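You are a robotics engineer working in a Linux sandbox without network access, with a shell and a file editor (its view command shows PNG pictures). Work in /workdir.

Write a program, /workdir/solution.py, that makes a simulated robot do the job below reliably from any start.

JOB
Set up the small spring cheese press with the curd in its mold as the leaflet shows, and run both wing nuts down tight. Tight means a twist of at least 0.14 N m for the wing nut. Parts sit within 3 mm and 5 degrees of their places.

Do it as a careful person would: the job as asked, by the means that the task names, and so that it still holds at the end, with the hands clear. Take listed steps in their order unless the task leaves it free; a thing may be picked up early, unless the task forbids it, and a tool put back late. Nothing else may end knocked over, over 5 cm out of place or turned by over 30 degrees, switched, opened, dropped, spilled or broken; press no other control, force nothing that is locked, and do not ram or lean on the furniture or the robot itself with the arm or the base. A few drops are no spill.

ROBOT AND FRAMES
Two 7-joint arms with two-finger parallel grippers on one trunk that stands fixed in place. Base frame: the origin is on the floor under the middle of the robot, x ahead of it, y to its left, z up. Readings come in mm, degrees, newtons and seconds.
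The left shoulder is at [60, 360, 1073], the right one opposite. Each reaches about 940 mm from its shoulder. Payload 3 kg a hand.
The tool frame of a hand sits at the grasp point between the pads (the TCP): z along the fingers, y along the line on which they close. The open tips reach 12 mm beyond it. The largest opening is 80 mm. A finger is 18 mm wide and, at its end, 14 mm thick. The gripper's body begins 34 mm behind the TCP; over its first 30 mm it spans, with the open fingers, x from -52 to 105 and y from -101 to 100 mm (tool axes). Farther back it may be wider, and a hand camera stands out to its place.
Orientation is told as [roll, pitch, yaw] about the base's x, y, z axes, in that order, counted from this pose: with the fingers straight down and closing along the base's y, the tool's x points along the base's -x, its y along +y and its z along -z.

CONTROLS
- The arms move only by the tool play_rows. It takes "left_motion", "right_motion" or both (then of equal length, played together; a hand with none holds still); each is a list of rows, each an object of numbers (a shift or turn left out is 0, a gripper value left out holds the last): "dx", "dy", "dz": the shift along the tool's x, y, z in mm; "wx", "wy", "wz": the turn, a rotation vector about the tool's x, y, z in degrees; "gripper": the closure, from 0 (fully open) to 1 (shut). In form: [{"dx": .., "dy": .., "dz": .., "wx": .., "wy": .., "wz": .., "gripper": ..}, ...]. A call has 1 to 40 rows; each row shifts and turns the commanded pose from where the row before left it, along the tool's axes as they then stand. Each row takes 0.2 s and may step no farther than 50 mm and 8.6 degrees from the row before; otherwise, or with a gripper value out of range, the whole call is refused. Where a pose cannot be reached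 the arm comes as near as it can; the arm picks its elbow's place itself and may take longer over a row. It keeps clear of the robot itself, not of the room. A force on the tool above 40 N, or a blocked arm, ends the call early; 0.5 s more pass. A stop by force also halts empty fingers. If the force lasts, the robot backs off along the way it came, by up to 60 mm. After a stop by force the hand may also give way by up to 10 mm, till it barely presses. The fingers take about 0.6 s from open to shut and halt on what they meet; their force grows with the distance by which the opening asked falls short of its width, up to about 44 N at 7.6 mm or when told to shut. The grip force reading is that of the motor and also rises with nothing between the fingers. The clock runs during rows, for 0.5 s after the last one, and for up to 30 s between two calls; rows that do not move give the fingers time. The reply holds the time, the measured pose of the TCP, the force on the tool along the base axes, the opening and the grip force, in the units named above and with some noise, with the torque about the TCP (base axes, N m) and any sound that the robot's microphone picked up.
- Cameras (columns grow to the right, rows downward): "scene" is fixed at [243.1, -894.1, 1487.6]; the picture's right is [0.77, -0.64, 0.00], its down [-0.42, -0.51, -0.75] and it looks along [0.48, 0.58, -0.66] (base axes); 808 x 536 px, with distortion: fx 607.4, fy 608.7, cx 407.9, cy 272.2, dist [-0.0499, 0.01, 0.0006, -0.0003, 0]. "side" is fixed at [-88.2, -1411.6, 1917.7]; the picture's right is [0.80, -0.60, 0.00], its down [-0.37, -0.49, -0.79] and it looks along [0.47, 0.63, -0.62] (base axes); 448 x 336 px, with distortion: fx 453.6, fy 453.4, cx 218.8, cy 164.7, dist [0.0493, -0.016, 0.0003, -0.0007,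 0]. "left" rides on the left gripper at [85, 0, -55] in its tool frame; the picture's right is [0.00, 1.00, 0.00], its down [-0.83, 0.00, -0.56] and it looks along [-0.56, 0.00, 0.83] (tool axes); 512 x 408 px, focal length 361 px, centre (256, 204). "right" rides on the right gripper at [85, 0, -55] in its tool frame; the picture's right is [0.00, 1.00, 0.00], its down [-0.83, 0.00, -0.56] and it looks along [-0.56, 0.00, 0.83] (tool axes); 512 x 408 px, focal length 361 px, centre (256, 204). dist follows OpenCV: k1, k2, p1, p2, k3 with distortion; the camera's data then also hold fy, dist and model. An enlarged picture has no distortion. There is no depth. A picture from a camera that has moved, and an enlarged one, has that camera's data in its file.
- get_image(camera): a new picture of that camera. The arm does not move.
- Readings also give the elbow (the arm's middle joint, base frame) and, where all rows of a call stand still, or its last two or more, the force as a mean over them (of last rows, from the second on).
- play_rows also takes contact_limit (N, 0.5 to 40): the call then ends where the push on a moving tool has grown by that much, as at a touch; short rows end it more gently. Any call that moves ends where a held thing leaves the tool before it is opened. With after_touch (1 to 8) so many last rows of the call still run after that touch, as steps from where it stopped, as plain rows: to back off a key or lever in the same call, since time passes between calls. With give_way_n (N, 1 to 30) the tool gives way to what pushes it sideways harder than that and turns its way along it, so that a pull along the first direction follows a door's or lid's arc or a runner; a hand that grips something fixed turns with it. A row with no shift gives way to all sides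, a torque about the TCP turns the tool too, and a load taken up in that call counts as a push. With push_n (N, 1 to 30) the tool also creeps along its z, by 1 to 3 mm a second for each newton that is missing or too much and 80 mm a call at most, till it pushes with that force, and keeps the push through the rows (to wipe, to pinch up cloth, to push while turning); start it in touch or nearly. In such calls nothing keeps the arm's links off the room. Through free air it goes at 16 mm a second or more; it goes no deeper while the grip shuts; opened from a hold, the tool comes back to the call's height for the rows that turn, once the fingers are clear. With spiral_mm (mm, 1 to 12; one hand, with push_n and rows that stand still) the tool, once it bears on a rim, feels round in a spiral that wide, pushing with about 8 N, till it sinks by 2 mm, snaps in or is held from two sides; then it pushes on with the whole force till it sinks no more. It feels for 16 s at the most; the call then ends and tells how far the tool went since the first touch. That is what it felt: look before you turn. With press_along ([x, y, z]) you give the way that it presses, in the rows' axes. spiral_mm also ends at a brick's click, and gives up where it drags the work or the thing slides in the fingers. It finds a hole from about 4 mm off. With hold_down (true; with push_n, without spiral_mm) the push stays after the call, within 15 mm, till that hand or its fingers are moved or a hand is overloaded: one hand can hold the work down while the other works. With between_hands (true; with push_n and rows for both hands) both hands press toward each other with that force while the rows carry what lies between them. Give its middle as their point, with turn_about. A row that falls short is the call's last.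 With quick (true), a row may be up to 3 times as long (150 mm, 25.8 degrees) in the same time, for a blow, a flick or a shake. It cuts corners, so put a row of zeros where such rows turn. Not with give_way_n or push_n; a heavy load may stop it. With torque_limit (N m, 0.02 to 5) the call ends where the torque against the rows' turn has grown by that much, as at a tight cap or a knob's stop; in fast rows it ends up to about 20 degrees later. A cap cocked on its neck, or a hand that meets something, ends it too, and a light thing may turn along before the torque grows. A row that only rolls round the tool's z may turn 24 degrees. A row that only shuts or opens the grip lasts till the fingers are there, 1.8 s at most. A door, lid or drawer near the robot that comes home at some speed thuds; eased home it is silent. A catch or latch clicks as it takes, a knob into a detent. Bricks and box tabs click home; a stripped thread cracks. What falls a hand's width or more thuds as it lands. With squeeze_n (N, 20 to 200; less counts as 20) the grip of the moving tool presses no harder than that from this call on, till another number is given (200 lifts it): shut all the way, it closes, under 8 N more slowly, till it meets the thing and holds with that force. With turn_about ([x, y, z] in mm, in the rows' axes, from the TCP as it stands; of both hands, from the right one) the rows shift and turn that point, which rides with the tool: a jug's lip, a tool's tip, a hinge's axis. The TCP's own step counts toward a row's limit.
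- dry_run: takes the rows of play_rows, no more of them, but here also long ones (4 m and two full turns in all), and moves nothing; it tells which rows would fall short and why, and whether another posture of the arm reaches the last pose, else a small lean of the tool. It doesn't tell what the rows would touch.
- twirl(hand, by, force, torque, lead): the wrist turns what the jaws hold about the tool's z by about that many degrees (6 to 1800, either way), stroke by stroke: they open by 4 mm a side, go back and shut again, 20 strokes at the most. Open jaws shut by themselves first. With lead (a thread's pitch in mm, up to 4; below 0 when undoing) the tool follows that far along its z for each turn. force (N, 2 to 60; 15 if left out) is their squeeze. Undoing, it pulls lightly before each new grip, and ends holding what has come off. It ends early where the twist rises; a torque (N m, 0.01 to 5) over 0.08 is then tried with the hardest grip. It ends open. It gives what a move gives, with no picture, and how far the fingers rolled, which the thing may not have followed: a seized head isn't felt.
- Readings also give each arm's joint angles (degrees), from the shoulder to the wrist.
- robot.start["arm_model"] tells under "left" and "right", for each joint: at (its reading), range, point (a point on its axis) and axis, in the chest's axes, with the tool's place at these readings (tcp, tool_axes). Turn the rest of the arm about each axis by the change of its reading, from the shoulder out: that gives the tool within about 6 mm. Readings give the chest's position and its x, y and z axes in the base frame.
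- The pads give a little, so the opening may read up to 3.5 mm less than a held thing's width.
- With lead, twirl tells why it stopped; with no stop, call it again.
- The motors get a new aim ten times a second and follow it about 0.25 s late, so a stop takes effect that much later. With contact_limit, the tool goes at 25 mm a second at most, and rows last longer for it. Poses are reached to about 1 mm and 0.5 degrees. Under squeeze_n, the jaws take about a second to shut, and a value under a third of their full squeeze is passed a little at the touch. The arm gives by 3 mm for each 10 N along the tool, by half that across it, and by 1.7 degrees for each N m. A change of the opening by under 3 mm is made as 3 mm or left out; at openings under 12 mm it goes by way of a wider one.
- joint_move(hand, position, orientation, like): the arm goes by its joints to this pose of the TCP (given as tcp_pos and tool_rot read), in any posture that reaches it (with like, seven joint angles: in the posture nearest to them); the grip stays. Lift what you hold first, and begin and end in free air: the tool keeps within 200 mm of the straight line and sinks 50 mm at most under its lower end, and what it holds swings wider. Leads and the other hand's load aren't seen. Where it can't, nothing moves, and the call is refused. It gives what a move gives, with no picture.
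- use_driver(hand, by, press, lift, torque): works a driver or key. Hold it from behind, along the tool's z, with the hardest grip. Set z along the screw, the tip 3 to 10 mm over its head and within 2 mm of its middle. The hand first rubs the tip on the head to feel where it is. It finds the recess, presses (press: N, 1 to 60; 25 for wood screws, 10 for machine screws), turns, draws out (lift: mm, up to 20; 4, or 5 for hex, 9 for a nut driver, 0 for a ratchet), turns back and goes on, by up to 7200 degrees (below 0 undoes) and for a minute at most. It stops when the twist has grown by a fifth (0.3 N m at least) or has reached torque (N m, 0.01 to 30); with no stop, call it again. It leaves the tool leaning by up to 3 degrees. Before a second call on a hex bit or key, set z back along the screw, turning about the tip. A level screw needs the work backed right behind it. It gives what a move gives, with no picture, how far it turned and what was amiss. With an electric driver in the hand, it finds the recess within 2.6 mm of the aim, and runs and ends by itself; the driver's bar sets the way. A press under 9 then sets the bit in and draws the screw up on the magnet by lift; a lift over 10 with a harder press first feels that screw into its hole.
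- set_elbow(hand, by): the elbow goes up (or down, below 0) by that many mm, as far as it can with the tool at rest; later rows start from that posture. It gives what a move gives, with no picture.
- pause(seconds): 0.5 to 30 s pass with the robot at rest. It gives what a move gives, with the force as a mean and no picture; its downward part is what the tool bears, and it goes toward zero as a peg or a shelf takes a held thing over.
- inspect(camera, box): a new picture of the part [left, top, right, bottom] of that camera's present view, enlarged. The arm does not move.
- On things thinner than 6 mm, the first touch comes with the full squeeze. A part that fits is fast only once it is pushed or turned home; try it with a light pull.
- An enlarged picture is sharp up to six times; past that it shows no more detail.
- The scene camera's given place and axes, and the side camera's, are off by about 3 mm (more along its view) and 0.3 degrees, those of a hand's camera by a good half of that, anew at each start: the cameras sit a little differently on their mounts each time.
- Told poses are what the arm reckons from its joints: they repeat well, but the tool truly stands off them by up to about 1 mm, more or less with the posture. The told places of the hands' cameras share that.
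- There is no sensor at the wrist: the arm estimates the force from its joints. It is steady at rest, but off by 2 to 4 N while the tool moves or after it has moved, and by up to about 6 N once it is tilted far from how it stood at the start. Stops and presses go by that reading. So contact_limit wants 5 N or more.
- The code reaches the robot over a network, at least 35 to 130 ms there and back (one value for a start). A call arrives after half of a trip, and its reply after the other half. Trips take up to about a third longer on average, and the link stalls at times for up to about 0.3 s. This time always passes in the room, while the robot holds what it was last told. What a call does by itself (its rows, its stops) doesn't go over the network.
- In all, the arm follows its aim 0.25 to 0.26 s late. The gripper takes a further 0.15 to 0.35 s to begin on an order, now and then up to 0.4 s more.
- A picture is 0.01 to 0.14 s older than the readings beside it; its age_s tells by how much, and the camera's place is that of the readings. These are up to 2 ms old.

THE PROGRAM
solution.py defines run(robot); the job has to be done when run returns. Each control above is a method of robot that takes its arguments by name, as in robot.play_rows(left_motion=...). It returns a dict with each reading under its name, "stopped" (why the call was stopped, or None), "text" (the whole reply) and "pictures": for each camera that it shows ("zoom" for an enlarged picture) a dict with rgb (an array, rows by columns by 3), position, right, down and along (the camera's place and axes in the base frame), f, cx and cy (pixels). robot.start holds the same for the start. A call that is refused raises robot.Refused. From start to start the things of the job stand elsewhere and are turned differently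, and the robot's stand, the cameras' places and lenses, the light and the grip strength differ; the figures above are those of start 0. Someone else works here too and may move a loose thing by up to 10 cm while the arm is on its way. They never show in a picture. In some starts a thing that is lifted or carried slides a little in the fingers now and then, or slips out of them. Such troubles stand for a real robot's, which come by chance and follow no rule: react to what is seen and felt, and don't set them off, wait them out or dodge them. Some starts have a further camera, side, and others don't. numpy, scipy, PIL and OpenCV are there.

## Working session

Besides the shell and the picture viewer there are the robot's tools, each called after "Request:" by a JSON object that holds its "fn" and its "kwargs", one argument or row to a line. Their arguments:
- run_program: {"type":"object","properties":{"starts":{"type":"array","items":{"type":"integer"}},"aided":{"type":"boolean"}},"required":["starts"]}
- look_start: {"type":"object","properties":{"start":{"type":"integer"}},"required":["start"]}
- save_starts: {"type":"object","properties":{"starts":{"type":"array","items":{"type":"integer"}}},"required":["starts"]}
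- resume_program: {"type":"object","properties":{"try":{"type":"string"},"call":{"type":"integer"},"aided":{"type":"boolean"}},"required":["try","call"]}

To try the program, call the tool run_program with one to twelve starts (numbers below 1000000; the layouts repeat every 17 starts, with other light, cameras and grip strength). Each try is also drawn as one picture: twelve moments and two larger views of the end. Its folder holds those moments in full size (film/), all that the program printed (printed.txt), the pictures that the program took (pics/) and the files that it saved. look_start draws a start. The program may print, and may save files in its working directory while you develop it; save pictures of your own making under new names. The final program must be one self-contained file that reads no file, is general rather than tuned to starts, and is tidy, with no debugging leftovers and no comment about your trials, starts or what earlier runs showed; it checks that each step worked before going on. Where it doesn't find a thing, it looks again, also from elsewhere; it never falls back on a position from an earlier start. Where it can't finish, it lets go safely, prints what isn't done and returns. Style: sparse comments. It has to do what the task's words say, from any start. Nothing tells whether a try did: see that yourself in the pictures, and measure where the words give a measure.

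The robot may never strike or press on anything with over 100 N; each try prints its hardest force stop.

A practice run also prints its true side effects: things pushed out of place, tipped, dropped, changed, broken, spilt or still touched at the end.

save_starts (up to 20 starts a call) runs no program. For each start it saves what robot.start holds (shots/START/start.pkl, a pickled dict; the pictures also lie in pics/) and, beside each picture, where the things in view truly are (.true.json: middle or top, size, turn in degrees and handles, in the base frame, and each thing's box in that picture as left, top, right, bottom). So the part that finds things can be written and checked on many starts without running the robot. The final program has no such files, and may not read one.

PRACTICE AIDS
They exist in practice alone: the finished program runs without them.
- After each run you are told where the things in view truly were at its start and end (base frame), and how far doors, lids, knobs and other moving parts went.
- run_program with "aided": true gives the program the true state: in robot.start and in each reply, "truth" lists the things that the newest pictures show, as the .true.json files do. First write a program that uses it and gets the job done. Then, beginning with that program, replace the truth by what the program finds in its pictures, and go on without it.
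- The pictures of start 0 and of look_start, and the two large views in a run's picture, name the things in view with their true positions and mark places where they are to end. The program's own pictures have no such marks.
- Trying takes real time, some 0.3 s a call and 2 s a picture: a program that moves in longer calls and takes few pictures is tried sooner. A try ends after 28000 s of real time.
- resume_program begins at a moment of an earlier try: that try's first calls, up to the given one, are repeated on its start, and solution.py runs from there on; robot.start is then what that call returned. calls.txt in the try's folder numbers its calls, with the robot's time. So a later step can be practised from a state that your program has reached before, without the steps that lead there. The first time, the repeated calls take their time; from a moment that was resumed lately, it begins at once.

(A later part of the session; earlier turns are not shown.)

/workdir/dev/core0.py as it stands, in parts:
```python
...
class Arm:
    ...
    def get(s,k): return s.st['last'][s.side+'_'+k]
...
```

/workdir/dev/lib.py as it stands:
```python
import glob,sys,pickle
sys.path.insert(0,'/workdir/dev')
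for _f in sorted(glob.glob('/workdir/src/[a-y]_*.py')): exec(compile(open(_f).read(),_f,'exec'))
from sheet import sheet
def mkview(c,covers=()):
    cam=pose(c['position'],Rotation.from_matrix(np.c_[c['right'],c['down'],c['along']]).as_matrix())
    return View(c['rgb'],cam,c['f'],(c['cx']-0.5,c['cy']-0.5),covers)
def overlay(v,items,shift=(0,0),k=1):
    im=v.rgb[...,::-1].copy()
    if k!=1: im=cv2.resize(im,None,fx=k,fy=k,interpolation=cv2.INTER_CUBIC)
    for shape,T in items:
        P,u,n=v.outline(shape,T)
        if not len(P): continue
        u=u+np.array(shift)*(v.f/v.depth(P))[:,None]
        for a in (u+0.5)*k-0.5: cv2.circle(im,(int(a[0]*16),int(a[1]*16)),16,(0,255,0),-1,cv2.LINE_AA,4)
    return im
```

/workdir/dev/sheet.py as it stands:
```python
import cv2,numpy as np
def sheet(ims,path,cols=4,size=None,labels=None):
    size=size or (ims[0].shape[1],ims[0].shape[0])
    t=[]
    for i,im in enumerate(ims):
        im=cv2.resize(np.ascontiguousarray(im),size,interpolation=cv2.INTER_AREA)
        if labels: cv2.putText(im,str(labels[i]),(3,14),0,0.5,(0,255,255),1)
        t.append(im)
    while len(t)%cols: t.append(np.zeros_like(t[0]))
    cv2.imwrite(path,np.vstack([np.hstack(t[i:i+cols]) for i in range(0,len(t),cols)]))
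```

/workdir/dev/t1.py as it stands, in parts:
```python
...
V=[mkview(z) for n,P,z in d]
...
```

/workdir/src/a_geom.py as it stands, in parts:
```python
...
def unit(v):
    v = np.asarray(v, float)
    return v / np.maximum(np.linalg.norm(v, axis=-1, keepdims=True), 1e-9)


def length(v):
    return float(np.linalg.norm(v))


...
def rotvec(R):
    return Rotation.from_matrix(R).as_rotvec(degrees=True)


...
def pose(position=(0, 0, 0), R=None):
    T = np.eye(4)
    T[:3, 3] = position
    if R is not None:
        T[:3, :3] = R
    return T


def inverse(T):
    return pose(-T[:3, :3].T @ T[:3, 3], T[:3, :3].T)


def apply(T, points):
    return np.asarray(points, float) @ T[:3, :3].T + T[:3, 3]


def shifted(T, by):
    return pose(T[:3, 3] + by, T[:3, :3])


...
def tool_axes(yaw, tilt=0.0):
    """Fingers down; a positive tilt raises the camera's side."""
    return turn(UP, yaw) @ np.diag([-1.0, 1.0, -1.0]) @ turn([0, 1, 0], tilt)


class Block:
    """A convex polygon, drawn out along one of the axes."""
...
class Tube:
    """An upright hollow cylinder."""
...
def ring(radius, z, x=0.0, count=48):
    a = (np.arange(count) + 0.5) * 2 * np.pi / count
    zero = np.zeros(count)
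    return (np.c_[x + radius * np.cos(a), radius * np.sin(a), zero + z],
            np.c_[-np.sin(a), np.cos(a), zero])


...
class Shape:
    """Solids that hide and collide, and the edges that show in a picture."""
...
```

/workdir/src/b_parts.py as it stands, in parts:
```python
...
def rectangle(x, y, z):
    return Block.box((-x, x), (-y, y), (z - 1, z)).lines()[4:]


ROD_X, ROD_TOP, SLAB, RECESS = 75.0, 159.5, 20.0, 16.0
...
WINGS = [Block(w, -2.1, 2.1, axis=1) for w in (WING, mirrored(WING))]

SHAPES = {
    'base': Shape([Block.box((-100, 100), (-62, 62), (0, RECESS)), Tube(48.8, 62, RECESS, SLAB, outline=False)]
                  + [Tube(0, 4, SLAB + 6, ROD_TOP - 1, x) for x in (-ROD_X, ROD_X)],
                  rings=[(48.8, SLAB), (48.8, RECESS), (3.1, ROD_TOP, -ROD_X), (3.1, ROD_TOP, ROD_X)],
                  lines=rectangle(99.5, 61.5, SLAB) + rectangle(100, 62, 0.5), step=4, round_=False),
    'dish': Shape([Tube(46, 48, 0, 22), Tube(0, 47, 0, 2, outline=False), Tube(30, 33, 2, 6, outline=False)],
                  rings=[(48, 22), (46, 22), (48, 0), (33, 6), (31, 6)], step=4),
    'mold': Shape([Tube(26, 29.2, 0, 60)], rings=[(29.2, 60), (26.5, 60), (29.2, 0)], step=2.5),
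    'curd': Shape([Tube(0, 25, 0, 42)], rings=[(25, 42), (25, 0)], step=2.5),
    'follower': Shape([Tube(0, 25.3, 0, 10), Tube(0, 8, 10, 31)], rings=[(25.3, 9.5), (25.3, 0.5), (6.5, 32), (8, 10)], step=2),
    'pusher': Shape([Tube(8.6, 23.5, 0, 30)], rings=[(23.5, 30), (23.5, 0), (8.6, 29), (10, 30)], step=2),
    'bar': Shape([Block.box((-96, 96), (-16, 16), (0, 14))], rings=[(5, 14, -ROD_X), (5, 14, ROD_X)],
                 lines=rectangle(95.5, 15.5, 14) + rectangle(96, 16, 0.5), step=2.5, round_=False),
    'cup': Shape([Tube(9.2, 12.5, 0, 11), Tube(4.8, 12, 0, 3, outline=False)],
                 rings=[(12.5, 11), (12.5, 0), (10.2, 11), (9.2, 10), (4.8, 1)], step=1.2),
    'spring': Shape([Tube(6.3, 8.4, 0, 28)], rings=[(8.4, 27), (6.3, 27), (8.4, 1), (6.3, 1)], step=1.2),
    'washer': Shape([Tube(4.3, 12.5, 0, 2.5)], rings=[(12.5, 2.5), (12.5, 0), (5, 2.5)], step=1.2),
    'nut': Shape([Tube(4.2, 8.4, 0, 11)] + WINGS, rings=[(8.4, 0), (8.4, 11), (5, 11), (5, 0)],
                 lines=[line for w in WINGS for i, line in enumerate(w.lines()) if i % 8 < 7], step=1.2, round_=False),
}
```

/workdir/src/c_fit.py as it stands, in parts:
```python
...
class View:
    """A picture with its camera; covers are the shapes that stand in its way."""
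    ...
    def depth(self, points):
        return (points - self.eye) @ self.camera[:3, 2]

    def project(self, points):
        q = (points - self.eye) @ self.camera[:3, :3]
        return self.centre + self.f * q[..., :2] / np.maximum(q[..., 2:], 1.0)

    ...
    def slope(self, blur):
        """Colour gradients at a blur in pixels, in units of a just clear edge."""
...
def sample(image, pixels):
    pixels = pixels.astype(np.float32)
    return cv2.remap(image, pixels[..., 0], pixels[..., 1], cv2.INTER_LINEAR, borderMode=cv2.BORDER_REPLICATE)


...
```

View /workdir/dev/v.png

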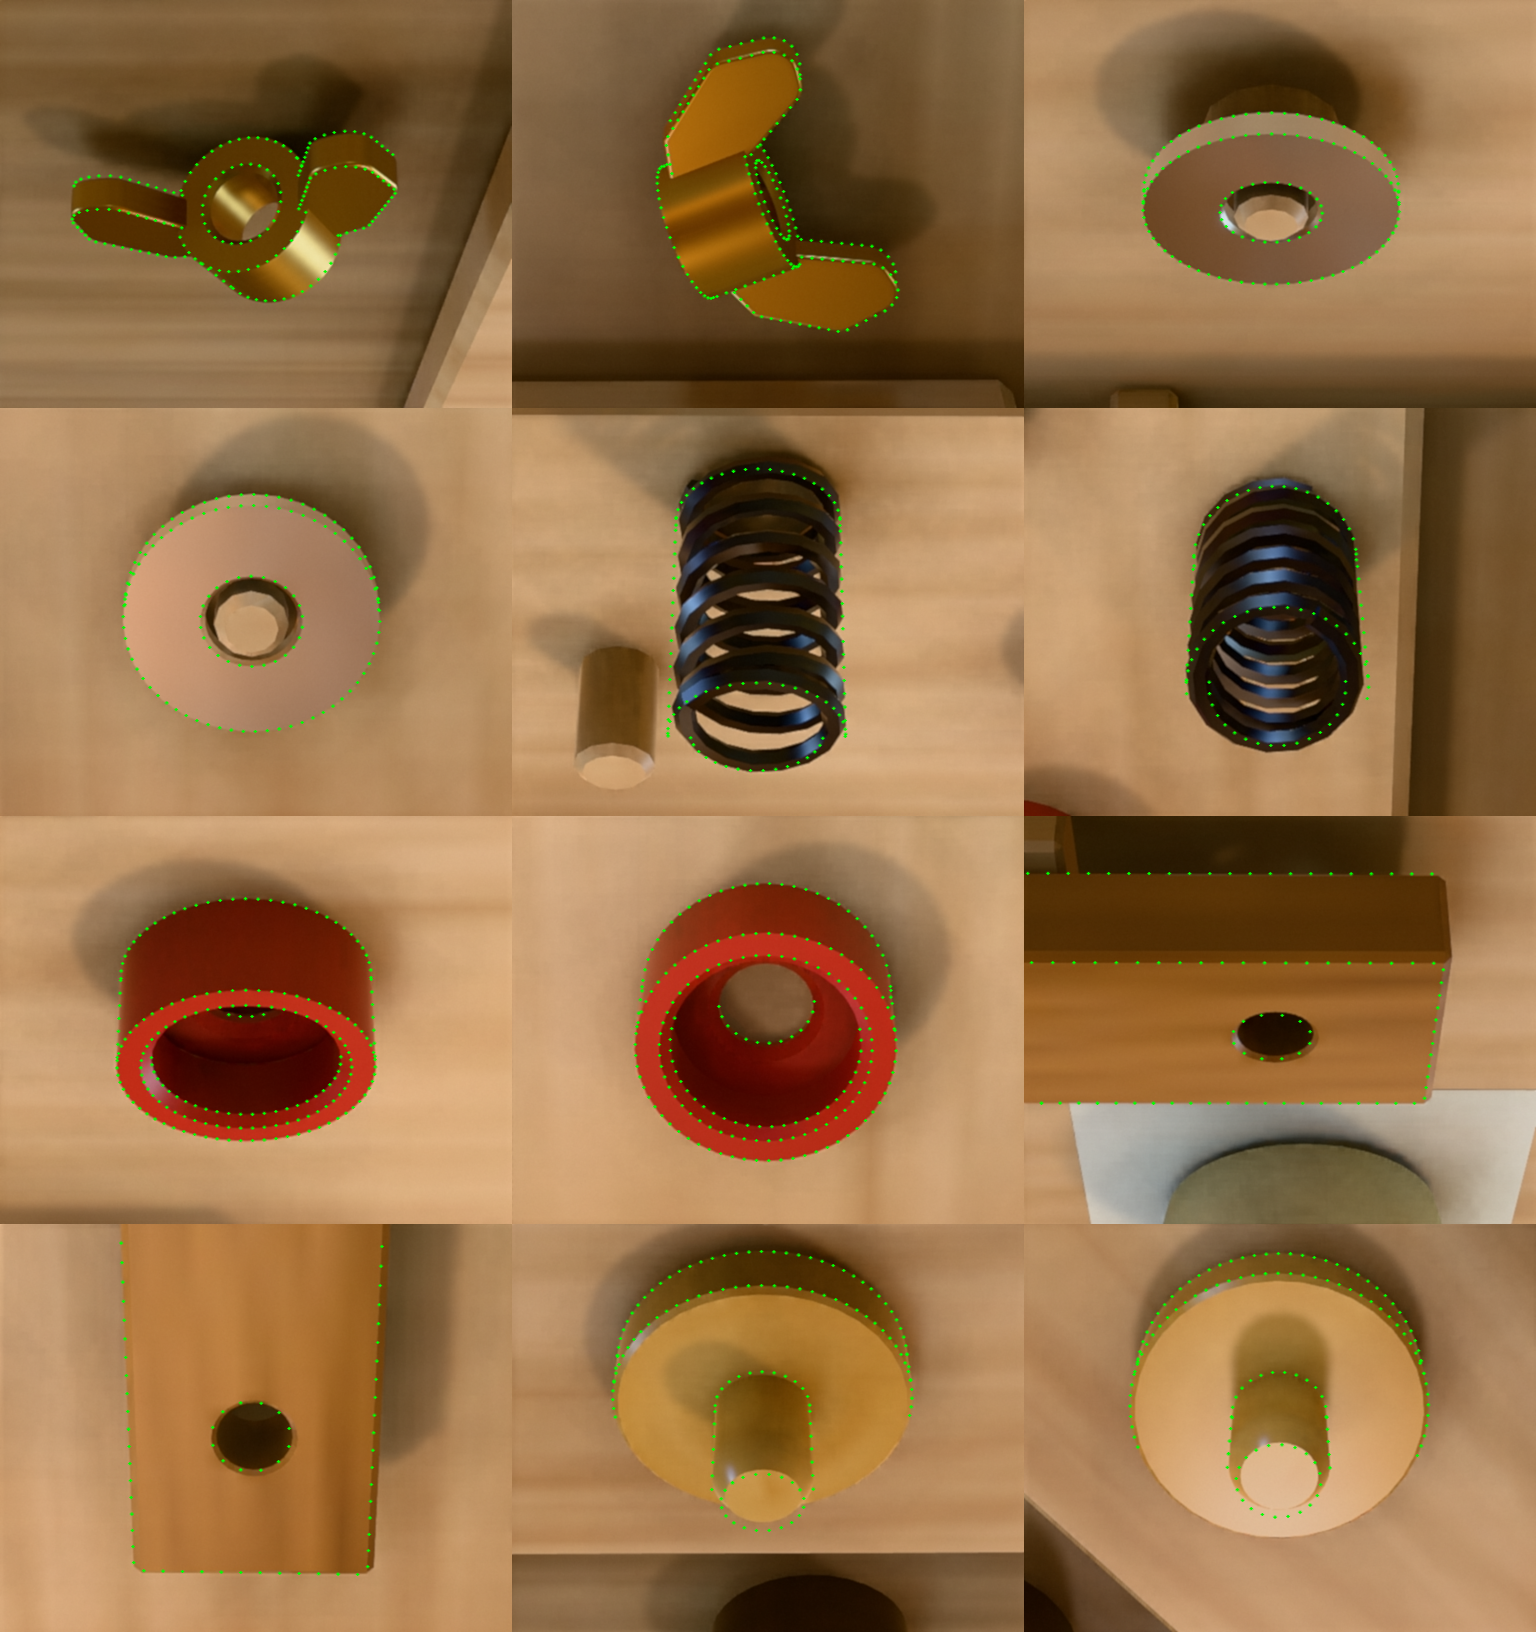

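View /workdir/dev/v2.png

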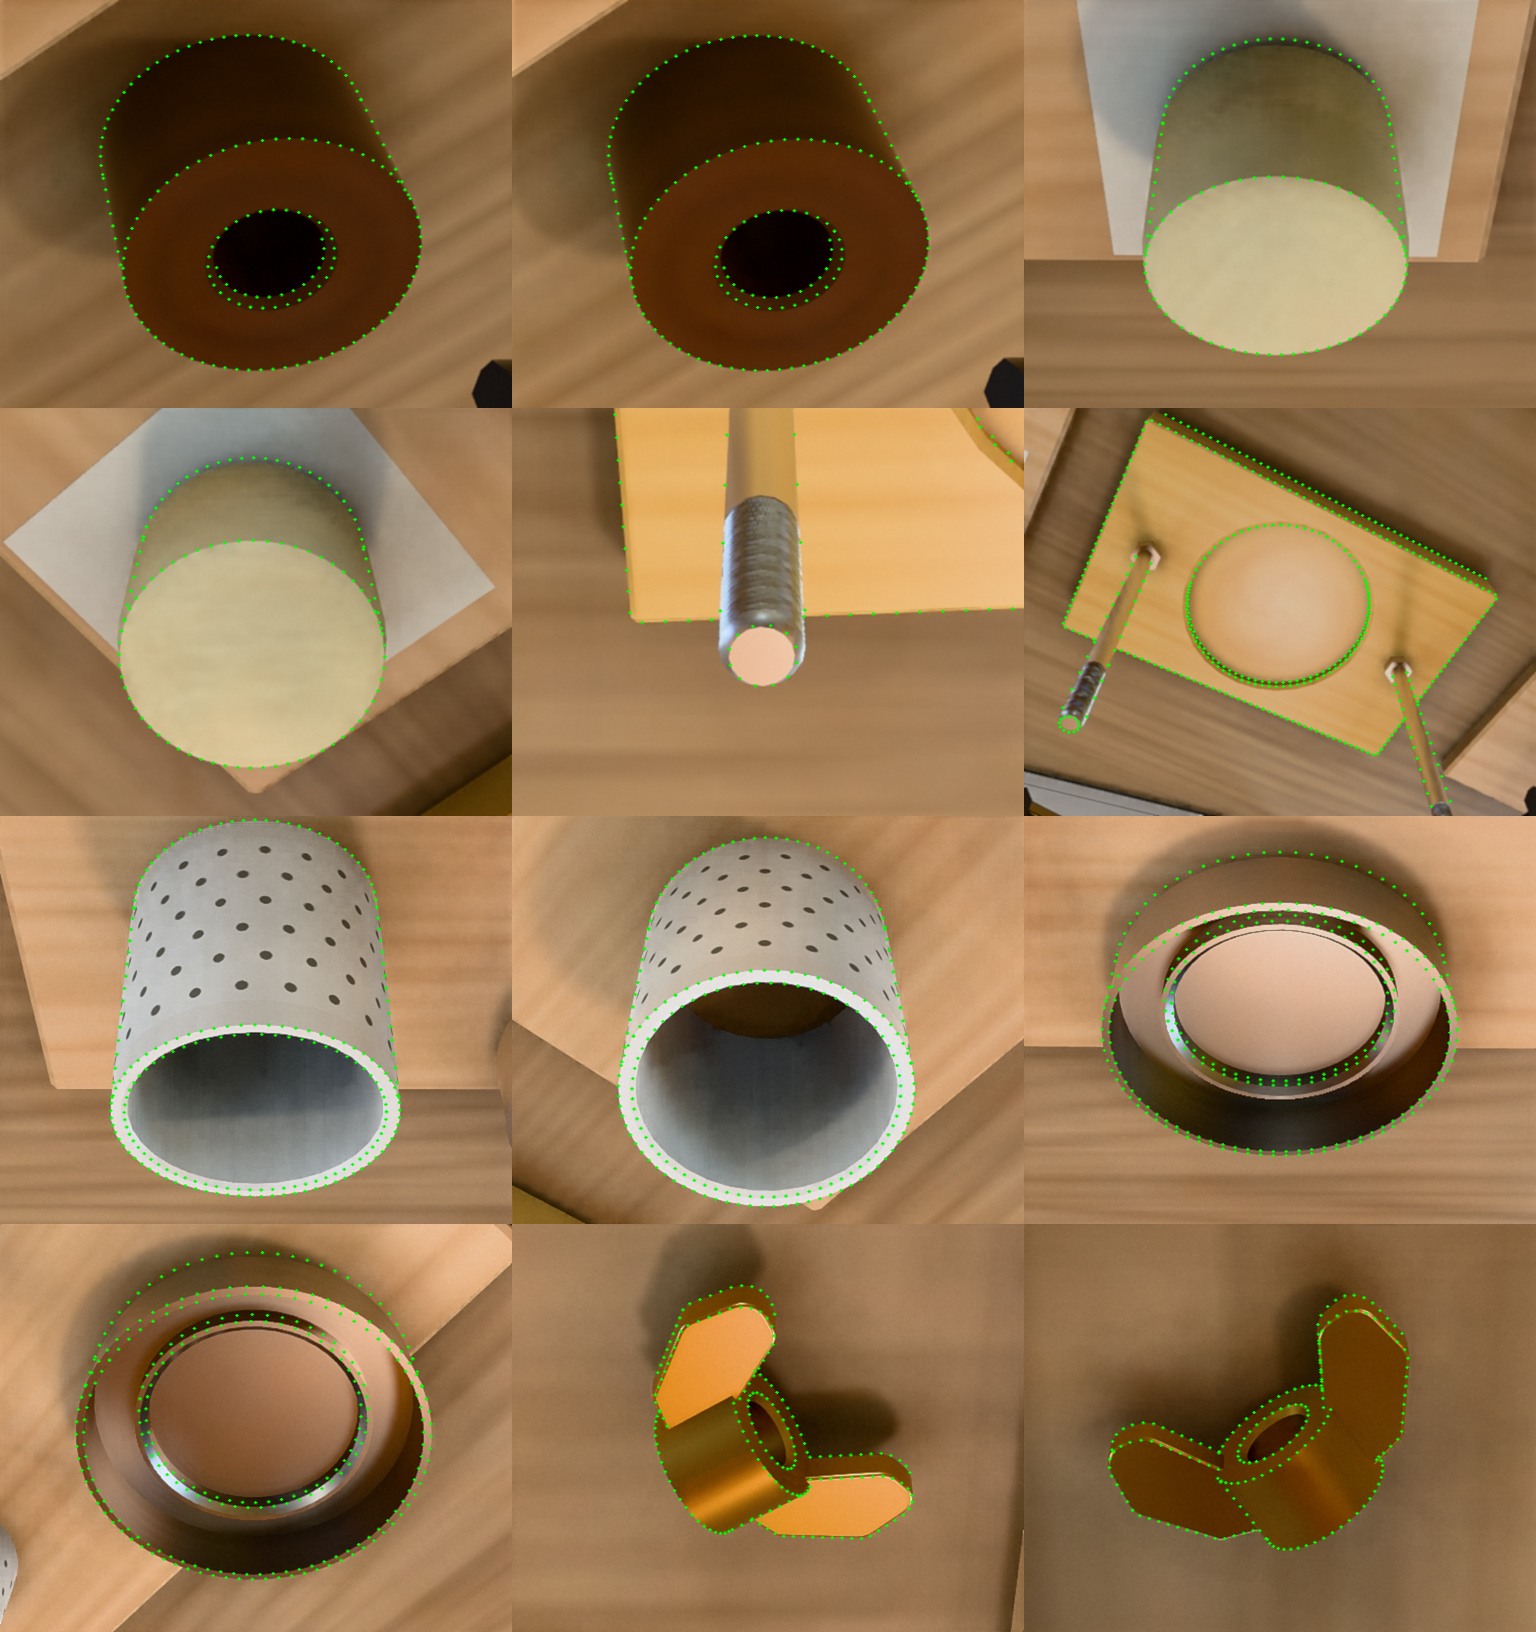

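```bash
cd /workdir; cat > dev/t2.py <<'EOF'
from t1 import *
from scipy.ndimage import maximum_filter
def ringmap(T,views,shifts,rr,zz,x=0):
    S=np.zeros((len(zz),len(rr)))
    P,D=ring(1,0,count=72)
    for v,sh in zip(views,shifts):
        sc=v.f/v.depth(T[:3,3]); gx,gy=v.slope(1.0)
        for i,z in enumerate(zz):
            Q=apply(T,rr[:,None,None]*P[None]+[x,0,z]); u=v.project(Q); al=unit(v.project(Q+0.1*D@T[:3,:3].T)-u)
            u=u+sh*sc
            g=np.linalg.norm(sample(gx,u)*-al[...,1:2]+sample(gy,u)*al[...,0:1],axis=-1)
            S[i]+=(g*g/(g*g+4)).mean(1)
    return S/len(views)
def peaks(S,rr,zz,n=9):
    m=(S==maximum_filter(S,(13,7)))
    ix=np.argwhere(m); ix=sorted(ix,key=lambda a:-S[a[0],a[1]])[:n]
    return ' '.join(f'({rr[j]:.2f},{zz[i]:.1f}):{S[i,j]:.2f}' for i,j in ix)
if __name__=='__main__':
  SHAPES['curd']=Shape([Tube(0, 24.8, 1.5, 40.5)], rings=[(23.5, 42), (24.8, 1.5)], step=2.5)
  SHAPES['dish']=Shape([Tube(46, 48, 0, 22)], rings=[(48, 22), (46, 22)], step=4)
  for name,ix,P,R in cases:
    s=SHAPES[name]
    if name in('nut','bar'): continue
    R=np.eye(3) if R is None else R
    T0=pose(np.array(P)-R@s.middle,R); T0[2,3]={'washer':765,'pusher':745,'base':745}.get(name,757)
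    vs=[V[i] for i in ix]
    if name=='base': vs=vs[3:]
    T,sc=fit(s,T0,vs,slack=1.0,loose=(2,2,0.15,.1,.1,5),scales=(1.5,1,.5,.25,.15))
    mv=fit.last[4][6:].reshape(-1,2)
    rmax=s.solids[0].outer+1.5 if name!='base' else 52
    rr=np.arange(2 if name!='base' else 44,rmax,0.05); zz=np.arange(-1,s.height+2 if name!='base' else 24,0.15)
    print(name,T[:3,3].round(2),'%.2f'%sc,'\n   ',peaks(ringmap(T,vs,mv,rr,zz),rr,zz))
EOF
python3 dev/t2.py
```

```text
washer [ 685.11 -495.56  764.93] 0.79 
    (3.60,3.1):0.95 (4.55,2.2):0.90 (4.95,2.6):0.83 (12.50,2.6):0.75 (2.55,4.0):0.52 (12.60,0.2):0.48 (12.90,1.4):0.44 (2.60,0.5):0.40 (2.20,-1.0):0.31
spring [ 655.41 -419.71  757.  ] 0.43 
    (8.30,24.1):0.74 (6.25,25.1):0.73 (8.25,0.8):0.72 (2.00,25.9):0.71 (8.30,12.2):0.71 (5.55,13.6):0.70 (6.45,26.6):0.70 (8.10,8.8):0.70 (8.10,21.2):0.69
cup [ 685.99 -375.16  756.6 ] 0.85 
    (12.50,11.0):0.97 (9.10,10.1):0.94 (10.15,11.0):0.84 (4.70,2.0):0.83 (12.60,0.4):0.66 (5.75,3.1):0.59 (9.25,3.8):0.49 (6.50,5.9):0.44 (3.75,4.0):0.43
follower [ 825.83 -531.41  757.23] 0.55 
    (25.30,9.8):0.73 (24.45,11.2):0.68 (6.00,31.1):0.65 (7.65,10.4):0.41 (8.05,28.3):0.41 (25.35,0.5):0.39 (26.75,7.0):0.36 (6.95,8.2):0.32 (5.95,5.9):0.24
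pusher [ 924.33 -522.07  744.68] 0.67 
    (8.90,28.3):0.96 (23.55,29.6):0.88 (10.35,30.1):0.69 (23.25,-0.7):0.47 (6.95,30.8):0.41 (2.00,19.7):0.39 (2.35,20.2):0.38 (5.35,23.6):0.38 (5.95,31.9):0.36
curd [ 837.48 -385.16  757.01] 0.53 
    (23.55,41.9):0.78 (24.05,5.6):0.31 (24.75,23.3):0.13 (24.80,29.0):0.13 (24.75,26.3):0.13 (8.10,7.3):0.09 (26.25,23.2):0.09 (26.25,21.2):0.09 (26.00,25.7):0.08
base [ 811.41 -201.75  745.29] 0.29 
    (49.00,19.4):0.64 (48.75,15.7):0.56 (51.05,21.1):0.40
mold [798.22  15.45 757.22] 0.51 
    (25.85,59.0):0.84 (29.15,60.4):0.76 (29.55,1.3):0.47 (26.70,61.9):0.35 (27.15,61.9):0.34 (24.30,56.0):0.33 (24.80,3.5):0.31 (24.25,4.6):0.31 (26.35,0.2):0.31
dish [844.19 129.91 757.18] 0.61 
    (30.05,9.4):0.93 (32.05,11.3):0.92 (29.75,5.3):0.87 (30.35,4.0):0.82 (32.90,9.8):0.80 (47.95,22.3):0.79 (32.00,1.7):0.77 (32.50,1.0):0.77 (32.70,0.8):0.77
```

```bash
cd /workdir; python3 - <<'EOF'
import re
s=open('src/b_parts.py').read()
i=s.index("SHAPES = {")
s=s[:i]+'''SHAPES = {
    'base': Shape([Block.box((-100, 100), (-62, 62), (0, RECESS)), Tube(48.8, 62, RECESS, SLAB - 1, outline=False)]
                  + [Tube(0, 4, SLAB + 6, ROD_TOP - 1, x) for x in (-ROD_X, ROD_X)],
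                  rings=[(49, SLAB - 1), (50, SLAB), (48.8, RECESS), (3.1, ROD_TOP, -ROD_X), (3.1, ROD_TOP, ROD_X)],
                  lines=rectangle(99.5, 61.5, SLAB) + rectangle(100, 62, 0.5), step=4, round_=False),
    'dish': Shape([Tube(46, 48, 0, 22), Tube(0, 47, 0, 2, outline=False), Tube(30, 33, 2, 9, outline=False)],
                  rings=[(48, 22), (46, 22), (48, 0), (33, 10.5), (31.8, 10.5), (30, 9)], step=4),
    'mold': Shape([Tube(25.9, 29.25, 0, 60)], rings=[(29.25, 60), (26.2, 60), (29.25, 0)], step=2.5),
    'curd': Shape([Tube(0, 24.75, 2, 40)], rings=[(23.5, 42), (24.3, 1)], step=2.5),
    'follower': Shape([Tube(0, 25.35, 1, 11), Tube(0, 8, 12, 30)],
                      rings=[(25.35, 10.8), (24.4, 12), (25.35, 1), (6, 32), (8, 12)], step=2),
    'pusher': Shape([Tube(8.85, 23.5, 0, 30)], rings=[(23.5, 30), (23.5, 0), (8.85, 28.5), (10.35, 30)], step=2),
    'bar': Shape([Block.box((-96, 96), (-16, 16), (0, 13))], rings=[(r, z, x) for r, z in ((5, 13.2), (5.6, 14)) for x in (-ROD_X, ROD_X)],
                 lines=rectangle(95, 15, 14) + rectangle(96, 16, 13) + rectangle(96, 16, 1), step=2.5, round_=False),
    'cup': Shape([Tube(9.1, 12.5, 0, 10), Tube(10.15, 12.5, 10, 11, outline=False), Tube(4.7, 12, 0, 2, outline=False)],
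                 rings=[(12.5, 11), (12.5, 0), (10.15, 11), (9.1, 10), (4.7, 2)], step=1.2),
    'spring': Shape([Tube(6.3, 8.3, 1, 27)], rings=[(8.3, 27), (6.3, 27), (8.3, 1), (6.3, 1)], step=1.2),
    'washer': Shape([Tube(4.5, 12.5, 0, 2.5)], rings=[(12.5, 2.5), (12.5, 0), (4.95, 2.5)], step=1.2),
    'nut': Shape([Tube(4.2, 8.4, 0, 11)] + WINGS, rings=[(8.4, 0), (8.4, 11), (5, 11), (5, 0)],
                 lines=[line for w in WINGS for i, line in enumerate(w.lines()) if i % 8 < 7], step=1.2, round_=False),
}
'''
open('src/b_parts.py','w').write(s)
EOF
cat > dev/exp_head.py <<'EOF'
import time,pickle
LOG=open('log.txt','w')
def log(*a): print(*a,file=LOG,flush=True)
def mkview(c,covers=()):
    cam=pose(c['position'],Rotation.from_matrix(np.c_[c['right'],c['down'],c['along']]).as_matrix())
    return View(c['rgb'],cam,c['f'],(c['cx']-0.5,c['cy']-0.5),covers)
R0=np.diag([-1.,1,-1])
class XArm:
    def __init__(s,robot,side,st): s.r=robot; s.side=side; s.st=st
    def get(s,k): return s.st['last'][s.side+'_'+k]
    @property
    def T(s): return pose(s.get('tcp_pos'),Rotation.from_euler('xyz',s.get('tool_rot'),degrees=True).as_matrix()@R0)
    def rows(s,B,step,ang):
        A=s.T; w=rotvec(A[:3,:3].T@B[:3,:3]); d=B[:3,3]-A[:3,3]
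        n=max(1,int(np.ceil(max(length(d)/step,length(w)/ang)))); out=[];Rc=A[:3,:3]
        for i in range(n):
            e=Rc.T@d/n
            out.append(dict(zip(('dx','dy','dz','wx','wy','wz'),map(float,np.r_[e,w/n]))))
            Rc=Rc@Rotation.from_rotvec(w/n,degrees=True).as_matrix()
        return out
    def say(s,tag):
        r=s.st['last']
        extra=[l for l in r['text'].split('\n') if not l.startswith(('time','left','right','chest','truth'))]
        log(tag,s.side,s.get('tcp_pos'),s.get('tool_rot'),'F',s.get('wrist_force'),'M',s.get('moment'),'w',s.get('grip_width'),s.get('gripper_force'),'t',r['time'],r['stopped'] or '',extra or '')
    def play(s,rows,tag='play',**k):
        for i in range(0,len(rows),40):
            r=s.r.play_rows(**{s.side+'_motion':rows[i:i+40]},**k); s.st['last']=r
            if r['stopped']: break
        s.say(tag); return r
    def go(s,p,R=None,step=30,ang=8,**k):
        B=pose(p,s.T[:3,:3] if R is None else R)
        return s.play(s.rows(B,step,ang),'go %s'%np.round(p,1),**k)
    def grip(s,w,**k): return s.play([dict(gripper=float(np.clip(1-w/80,0,1)))],'grip %s'%w,**k)
    def pause(s,t=0.5): s.st['last']=s.r.pause(seconds=t); s.say('pause')
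    def pic(s): return s.r.get_image(camera=s.side)['pictures'][s.side]
    def zoom(s,P,rad):
        T=s.T; cam=T@pose([85,0,-55],np.array([[0,1,0],[-0.8275,0,-0.5614],[-0.5614,0,0.8275]]).T)
        q=apply(inverse(cam),P); u=np.array([256,204])+361*q[:2]/q[2]
        h=min(203,max(34,rad*361/q[2])); w=h*512/408
        u=np.clip(u,[w,h],[512-w,408-h])
        return s.r.inspect(camera=s.side,box=[int(round(x)) for x in (u[0]-w,u[1]-h,u[0]+w,u[1]+h)])['pictures']['zoom']
def viewpose(P,yaw,tilt,dist):
    R=tool_axes(yaw,tilt); cam=np.array(P,float)-R@np.array([-0.5614,0,0.8275])*dist
    return cam-R@np.array([85,0,-55.]),R
def scenezoom(robot,P,half=68):
    v=mkview(robot.start['pictures']['scene']) if 'scene' in robot.start['pictures'] else mkview(robot.get_image(camera='scene')['pictures']['scene'])
    u=v.project(np.array(P,float))
    return robot.inspect(camera='scene',box=[int(u[0]-half),int(u[1]-half*.66),int(u[0]+half),int(u[1]+half*.66)])['pictures']['zoom']
EOF
cat > dev/mkexp.sh <<'EOF'
cat /workdir/src/[a-c]_*.py /workdir/dev/exp_head.py - > /workdir/solution.py
EOF
sh dev/mkexp.sh <<'EOF'
def run(robot):
    st={'last':robot.start}
    L,A=XArm(robot,'left',st),XArm(robot,'right',st)
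    L.go([500,300,1060],tool_axes(0))
    A.go([620,-400,1000],tool_axes(87))
    A.pause(); A.pause()
    for i in range(3): A.play([dict(dx=0.0)])
    for i in range(3): A.play([dict(dx=0.3)])
    A.pause()
    out=[]
    for w in (80,50,20,8,0):
        A.grip(w); A.pause()
        T=A.T
        for sgn in ((-1,1) if w>30 else (0,)):
            out.append((A.get('grip_width'),T,A.zoom(apply(T,[0,sgn*(w/2+7),0]),22 if sgn else 26)))
    pickle.dump(out,open('fingers.pkl','wb'))
    A.grip(40)
    A.go([789,-118,950]); A.go([789,-118,892],step=10,contact_limit=8)
    A.grip(0); A.pause()
    A.go([789,-118,905],step=3); A.pause(1)
    scenezoom(robot,[850,-120,820])
    A.go([700,-290,905],tool_axes(180),step=10,ang=4); A.pause(1)
    scenezoom(robot,[700,-220,820])
    A.go([700,-290,889],step=2,contact_limit=8); A.pause(1)
    A.grip(40); A.go([700,-290,980])
EOF
```

```text
(no output)
```

Request:
{"fn": "run_program", "kwargs": {
  "starts": [2]
}}

```text
start 2: the program ran to its end; ended at 52 s after 43 calls; force stops 0; side effects: none; picture: runs/005_start2/film.png
truly, at the start (base frame, mm): spring press base middle [864.0, -122.0, 825.0], turned -3.0 degrees; whey dish middle [841.0, 180.0, 768.0], turned 98.0 degrees; cheese mold middle [791.0, 50.0, 787.0], turned -72.0 degrees; drained curd middle [839.0, -385.0, 778.0], turned -90.0 degrees; maple follower middle [839.0, -470.0, 773.0], turned -90.0 degrees; walnut pusher middle [931.0, -421.0, 760.0], turned -154.0 degrees; oak crossbar middle [755.0, -465.0, 774.0], turned -90.0 degrees; spring cup middle [688.0, 175.0, 762.0], turned -85.0 degrees; press spring middle [629.0, 197.0, 759.0], turned -108.0 degrees; wide washer middle [699.0, 74.0, 766.0], turned -92.0 degrees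; spring cup middle [707.0, -397.0, 762.0], turned 105.0 degrees; press spring middle [626.0, -416.0, 759.0], turned 121.0 degrees; wide washer middle [685.0, -495.0, 766.0], turned -90.0 degrees; wing nut middle [666.0, -78.0, 753.0], turned 86.0 degrees; wing nut middle [702.0, -624.0, 753.0], turned 65.0 degrees; cheese mold board middle [775.0, 101.0, 758.0], turned -92.0 degrees
truly, at the end (base frame, mm): spring press base middle [702.0, -216.0, 825.0], turned 89.0 degrees; whey dish middle [841.0, 180.0, 768.0], turned 98.0 degrees; cheese mold middle [791.0, 50.0, 787.0], turned -72.0 degrees; drained curd middle [839.0, -385.0, 778.0], turned -90.0 degrees; maple follower middle [839.0, -470.0, 773.0], turned -90.0 degrees; walnut pusher middle [931.0, -421.0, 760.0], turned -154.0 degrees; oak crossbar middle [755.0, -465.0, 774.0], turned -90.0 degrees; spring cup middle [688.0, 175.0, 762.0], turned -85.0 degrees; press spring middle [629.0, 197.0, 759.0], turned -108.0 degrees; wide washer middle [699.0, 74.0, 766.0], turned -92.0 degrees; spring cup middle [707.0, -397.0, 762.0], turned 105.0 degrees; press spring middle [626.0, -416.0, 759.0], turned 121.0 degrees; wide washer middle [685.0, -495.0, 766.0], turned -90.0 degrees; wing nut middle [666.0, -78.0, 753.0], turned 86.0 degrees; wing nut middle [702.0, -624.0, 753.0], turned 65.0 degrees; curd board middle [760.0, -465.0, 758.0], turned -90.0 degrees
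```

```bash
cd /workdir; cat runs/005_start2/log.txt | cut -c1-260 | sed 's/right //'; cp runs/005_start2/fingers.pkl dev/; python3 - <<'EOF'
import sys; sys.path.insert(0,'dev')
from lib import *
d=pickle.load(open('dev/fingers.pkl','rb'))
f=sorted(glob.glob('runs/005_start2/pics/*zoom.png'))[-2:]
ims=[np.clip((z['rgb'][...,::-1]/255.)**0.5*255,0,255).astype(np.uint8) for w,T,z in d]
sheet([ims[i] for i in (0,1,4,6)]+[cv2.imread(x) for x in f],'dev/v.png',3)
EOF
```

```text
go [ 500  300 1060] left [500.0, 300.8, 1059.6] [-0.2, -0.1, 0.0] F [0.4, -0.3, 1.8] M [0.22, -0.06, -0.03] w 80.1 0.0 t 2.2  
go [ 620 -400 1000] [620.2, -399.1, 1000.0] [0.0, -0.1, 87.2] F [-0.5, 0.1, -1.7] M [-0.1, -0.2, 0.04] w 80.1 0.1 t 6.4  
pause [620.0, -399.3, 1000.0] [0.0, -0.1, 87.1] F [-0.4, 0.1, -1.8] M [-0.09, -0.18, 0.05] w 80.1 0.1 t 7.4  
pause [620.1, -399.3, 1000.0] [0.0, -0.1, 87.1] F [-0.4, 0.1, -1.6] M [-0.1, -0.19, 0.04] w 80.1 0.2 t 8.5  
play [620.1, -399.3, 1000.0] [0.0, -0.1, 87.1] F [-0.3, 0.0, -1.7] M [-0.09, -0.17, 0.04] w 80.1 0.0 t 9.3  
play [620.0, -399.3, 1000.0] [0.0, -0.1, 87.1] F [-0.3, 0.1, -1.7] M [-0.1, -0.18, 0.05] w 80.1 0.2 t 10.0  
play [620.0, -399.3, 1000.0] [0.0, -0.1, 87.1] F [-0.3, 0.0, -1.7] M [-0.09, -0.18, 0.04] w 80.1 0.0 t 10.8  
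play [620.1, -399.3, 1000.0] [0.0, -0.1, 87.1] F [-0.4, 0.2, -1.7] M [-0.1, -0.19, 0.04] w 80.1 0.1 t 11.6  
play [619.8, -400.3, 1000.3] [0.0, -0.1, 87.1] F [-0.6, 0.4, -1.8] M [-0.11, -0.19, 0.07] w 80.1 0.0 t 12.3  
play [619.8, -400.2, 1000.4] [0.0, -0.1, 87.1] F [-0.6, 0.4, -1.9] M [-0.11, -0.19, 0.07] w 80.1 0.0 t 13.1  
pause [619.8, -400.2, 1000.3] [0.0, -0.1, 87.1] F [-0.6, 0.4, -1.9] M [-0.12, -0.2, 0.08] w 80.1 0.0 t 14.2  
grip 80 [619.8, -400.2, 1000.3] [0.0, -0.1, 87.1] F [-0.6, 0.4, -2.0] M [-0.11, -0.2, 0.08] w 80.1 0.0 t 14.9  
pause [619.8, -400.2, 1000.3] [0.0, -0.1, 87.1] F [-0.6, 0.4, -1.9] M [-0.11, -0.19, 0.07] w 80.1 0.0 t 16.0  
grip 50 [619.8, -400.2, 1000.3] [0.0, -0.1, 87.1] F [-0.5, 0.5, -2.0] M [-0.12, -0.19, 0.07] w 50.1 0.0 t 17.3  
pause [619.8, -400.2, 1000.3] [0.0, -0.1, 87.1] F [-0.5, 0.4, -1.9] M [-0.11, -0.19, 0.07] w 50.1 0.0 t 18.4  
grip 20 [619.8, -400.2, 1000.3] [0.0, -0.1, 87.1] F [-0.6, 0.6, -1.9] M [-0.13, -0.2, 0.07] w 20.1 0.1 t 20.1  
pause [619.8, -400.2, 1000.3] [0.0, -0.1, 87.1] F [-0.6, 0.5, -2.0] M [-0.12, -0.19, 0.07] w 20.1 0.1 t 21.1  
grip 8 [619.8, -400.2, 1000.3] [0.0, -0.1, 87.1] F [-0.6, 0.5, -1.9] M [-0.12, -0.21, 0.07] w 8.1 0.0 t 22.4  
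pause [619.8, -400.2, 1000.3] [0.0, -0.1, 87.1] F [-0.6, 0.6, -2.0] M [-0.13, -0.2, 0.07] w 8.1 0.0 t 23.4  
grip 0 [619.8, -400.2, 1000.3] [0.0, -0.1, 87.1] F [-0.6, 0.5, -2.0] M [-0.12, -0.21, 0.06] w 0.0 28.7 t 24.5  
pause [619.8, -400.2, 1000.3] [0.0, -0.1, 87.1] F [-0.7, 0.5, -2.0] M [-0.12, -0.21, 0.07] w 0.0 28.7 t 25.5  
grip 40 [619.8, -400.2, 1000.3] [0.0, -0.1, 87.1] F [-0.7, 0.5, -1.9] M [-0.12, -0.21, 0.07] w 39.9 0.0 t 26.8  
go [ 789 -118  950] [789.2, -119.3, 950.4] [0.0, 0.0, 87.0] F [-0.8, -0.4, -0.9] M [-0.01, -0.12, 0.01] w 39.9 0.0 t 29.7  
go [ 789 -118  892] [789.2, -117.6, 891.7] [0.0, -0.1, 87.1] F [-1.4, -0.3, -1.4] M [0.0, -0.23, 0.03] w 39.9 0.0 t 32.6  
grip 0 [789.1, -117.5, 891.6] [0.0, -0.1, 87.1] F [-1.7, -0.1, -1.7] M [-0.05, -0.24, 0.0] w 7.5 37.0 t 33.8  
pause [789.1, -117.5, 891.6] [0.0, -0.1, 87.1] F [-2.0, -0.1, -1.7] M [-0.01, -0.22, 0.02] w 7.5 36.9 t 34.9  
go [ 789 -118  905] [789.1, -118.2, 905.2] [0.2, 0.2, 87.1] F [-2.7, -0.1, -6.2] M [0.01, -0.02, 0.01] w 7.5 37.1 t 36.4  
pause [789.1, -118.3, 905.3] [0.2, 0.2, 87.1] F [-2.6, -0.3, -6.2] M [0.03, -0.03, 0.0] w 7.5 37.3 t 38.0  
go [ 700 -290  905] [700.4, -289.3, 905.0] [0.0, 0.4, 179.6] F [0.0, -0.5, -6.4] M [-0.21, -0.05, 0.0] w 7.5 36.7 t 43.5  
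pause [700.4, -289.6, 904.5] [-0.1, 0.0, -179.9] F [0.6, -0.4, -6.4] M [-0.24, 0.0, 0.02] w 7.5 37.0 t 45.0  
go [ 700 -290  889] [700.3, -291.1, 891.9] [-0.4, -0.1, -179.9] F [0.8, -1.8, -0.4] M [-0.24, -0.01, 0.04] w 7.5 36.9 t 47.3  
pause [700.3, -291.1, 891.9] [-0.4, -0.1, -179.9] F [0.8, -1.5, -0.3] M [-0.27, 0.01, 0.05] w 7.5 37.1 t 48.8  
grip 40 [700.3, -291.1, 892.0] [-0.4, 0.0, -179.9] F [-0.3, 0.9, -1.4] M [-0.09, -0.13, 0.06] w 39.6 0.0 t 50.8  
go [ 700 -290  980] [699.0, -289.5, 977.1] [-0.4, 0.0, -180.0] F [0.4, -0.1, -2.8] M [-0.05, 0.02, -0.02] w 39.6 0.2 t 52.0  
```

View /workdir/dev/v.png

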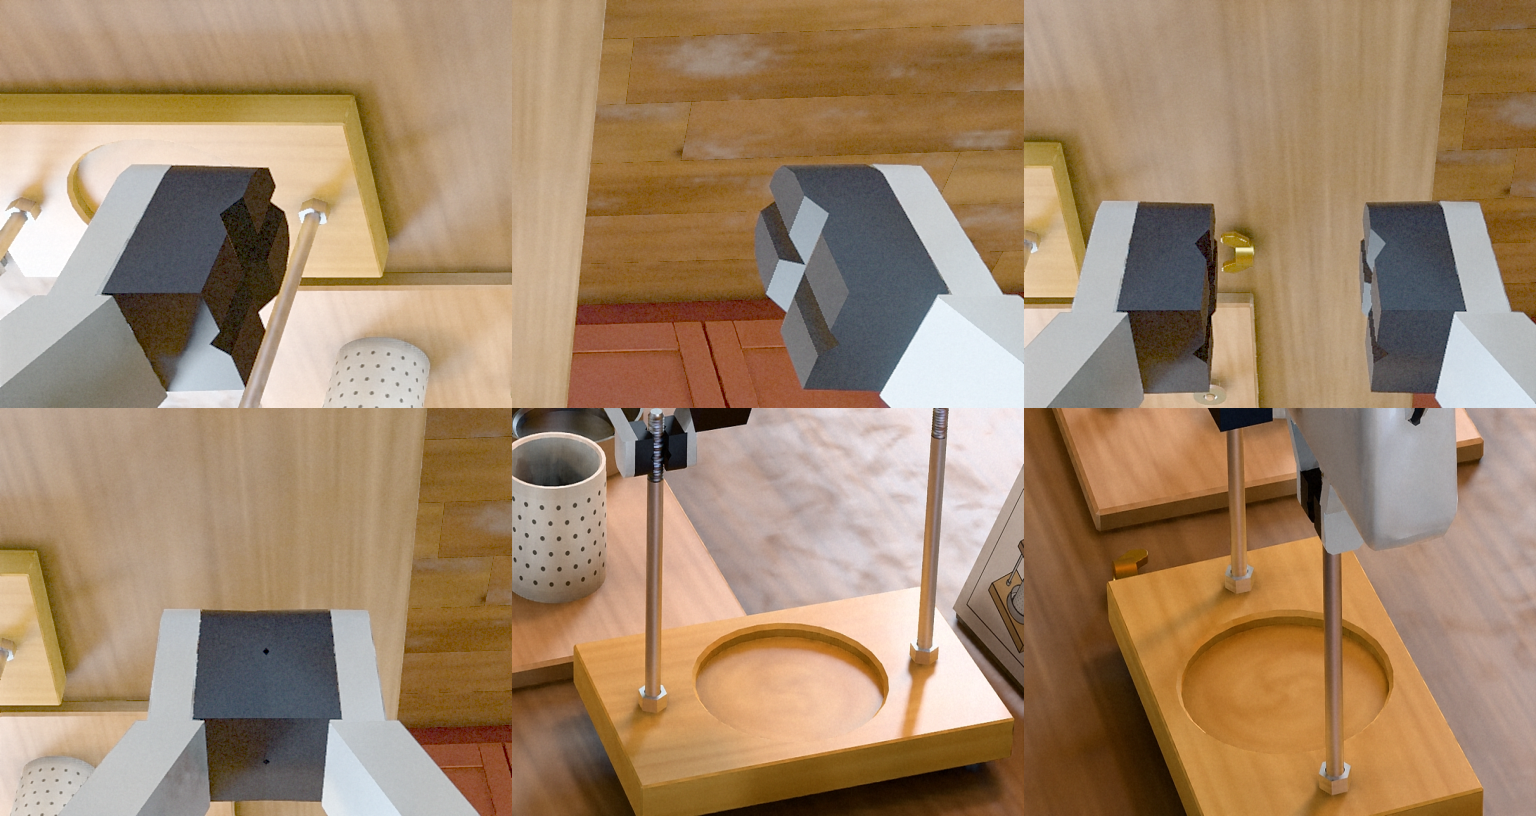

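```bash
cd /workdir; sh dev/mkexp.sh <<'EOF'
def run(robot):
    st={'last':robot.start}
    L,A=XArm(robot,'left',st),XArm(robot,'right',st)
    L.go([500,300,1060],tool_axes(0))
    C=[A.T]
    def cmd(B,step=30,hold=0,**k):
        a=C[0]; w=rotvec(a[:3,:3].T@B[:3,:3]); d=B[:3,3]-a[:3,3]
        n=max(1,int(np.ceil(max(length(d)/step,length(w)/8)))); out=[];Rc=a[:3,:3]
        for i in range(n):
            out.append(dict(zip(('dx','dy','dz','wx','wy','wz'),map(float,np.r_[Rc.T@d/n,w/n]))))
            Rc=Rc@Rotation.from_rotvec(w/n,degrees=True).as_matrix()
        st['last']=robot.play_rows(right_motion=out+[dict(dx=0.0)]*hold,**k); C[0]=B
    def err(B): return np.r_[A.T[:3,3]-B[:3,3],rotvec(A.T[:3,:3]@B[:3,:3].T)].round(1).tolist()
    rng=np.random.default_rng(0)
    for i in range(8):
        B=pose(np.array([700,-230,960])+rng.uniform(-30,30,3),tool_axes(rng.uniform(0,90)))
        cmd(B,hold=2); s=[err(B)]
        for k in range(4):
            cmd(shifted(C[0],B[:3,3]-A.T[:3,3]),hold=1); s.append(err(B)[:3])
        cmd(shifted(C[0],[0,0,-10]),step=3); s.append(err(shifted(B,[0,0,-10]))[:3])
        log(s, (C[0][:3,3]-A.T[:3,3]).round(1))
    for ax in range(2):
        s=[];p0=A.T[:3,3]
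        for k in range(16):
            cmd(shifted(C[0],np.eye(3)[ax]*(0.25 if k<8 else -0.25)),hold=1); s.append(round(float((A.T[:3,3]-p0)[ax]),1))
        log(ax,s)
EOF
```

```text
(no output)
```

Request:
{"fn": "run_program", "kwargs": {
  "starts": [2]
}}

```text
start 2: the program ran to its end; ended at 95 s after 81 calls; force stops 0; side effects: none; picture: runs/006_start2/film.png
truly, at the start (base frame, mm): spring press base middle [864.0, -122.0, 825.0], turned -3.0 degrees; whey dish middle [841.0, 180.0, 768.0], turned 98.0 degrees; cheese mold middle [791.0, 50.0, 787.0], turned -72.0 degrees; drained curd middle [839.0, -385.0, 778.0], turned -90.0 degrees; maple follower middle [839.0, -470.0, 773.0], turned -90.0 degrees; walnut pusher middle [931.0, -421.0, 760.0], turned -154.0 degrees; oak crossbar middle [755.0, -465.0, 774.0], turned -90.0 degrees; spring cup middle [688.0, 175.0, 762.0], turned -85.0 degrees; press spring middle [629.0, 197.0, 759.0], turned -108.0 degrees; wide washer middle [699.0, 74.0, 766.0], turned -92.0 degrees; spring cup middle [707.0, -397.0, 762.0], turned 105.0 degrees; press spring middle [626.0, -416.0, 759.0], turned 121.0 degrees; wide washer middle [685.0, -495.0, 766.0], turned -90.0 degrees; wing nut middle [666.0, -78.0, 753.0], turned 86.0 degrees; wing nut middle [702.0, -624.0, 753.0], turned 65.0 degrees; cheese mold board middle [775.0, 101.0, 758.0], turned -92.0 degrees
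truly, at the end (base frame, mm): spring press base middle [864.0, -122.0, 825.0], turned -3.0 degrees; whey dish middle [841.0, 180.0, 768.0], turned 98.0 degrees; cheese mold middle [791.0, 50.0, 787.0], turned -72.0 degrees; drained curd middle [839.0, -385.0, 778.0], turned -90.0 degrees; maple follower middle [839.0, -470.0, 773.0], turned -90.0 degrees; walnut pusher middle [931.0, -421.0, 760.0], turned -154.0 degrees; oak crossbar middle [755.0, -465.0, 774.0], turned -90.0 degrees; spring cup middle [688.0, 175.0, 762.0], turned -85.0 degrees; press spring middle [629.0, 197.0, 759.0], turned -108.0 degrees; wide washer middle [699.0, 74.0, 766.0], turned -92.0 degrees; spring cup middle [707.0, -397.0, 762.0], turned 105.0 degrees; press spring middle [626.0, -416.0, 759.0], turned 121.0 degrees; wide washer middle [685.0, -495.0, 766.0], turned -90.0 degrees; wing nut middle [666.0, -78.0, 753.0], turned 86.0 degrees; wing nut middle [702.0, -624.0, 753.0], turned 65.0 degrees; curd board middle [760.0, -465.0, 758.0], turned -90.0 degrees
```

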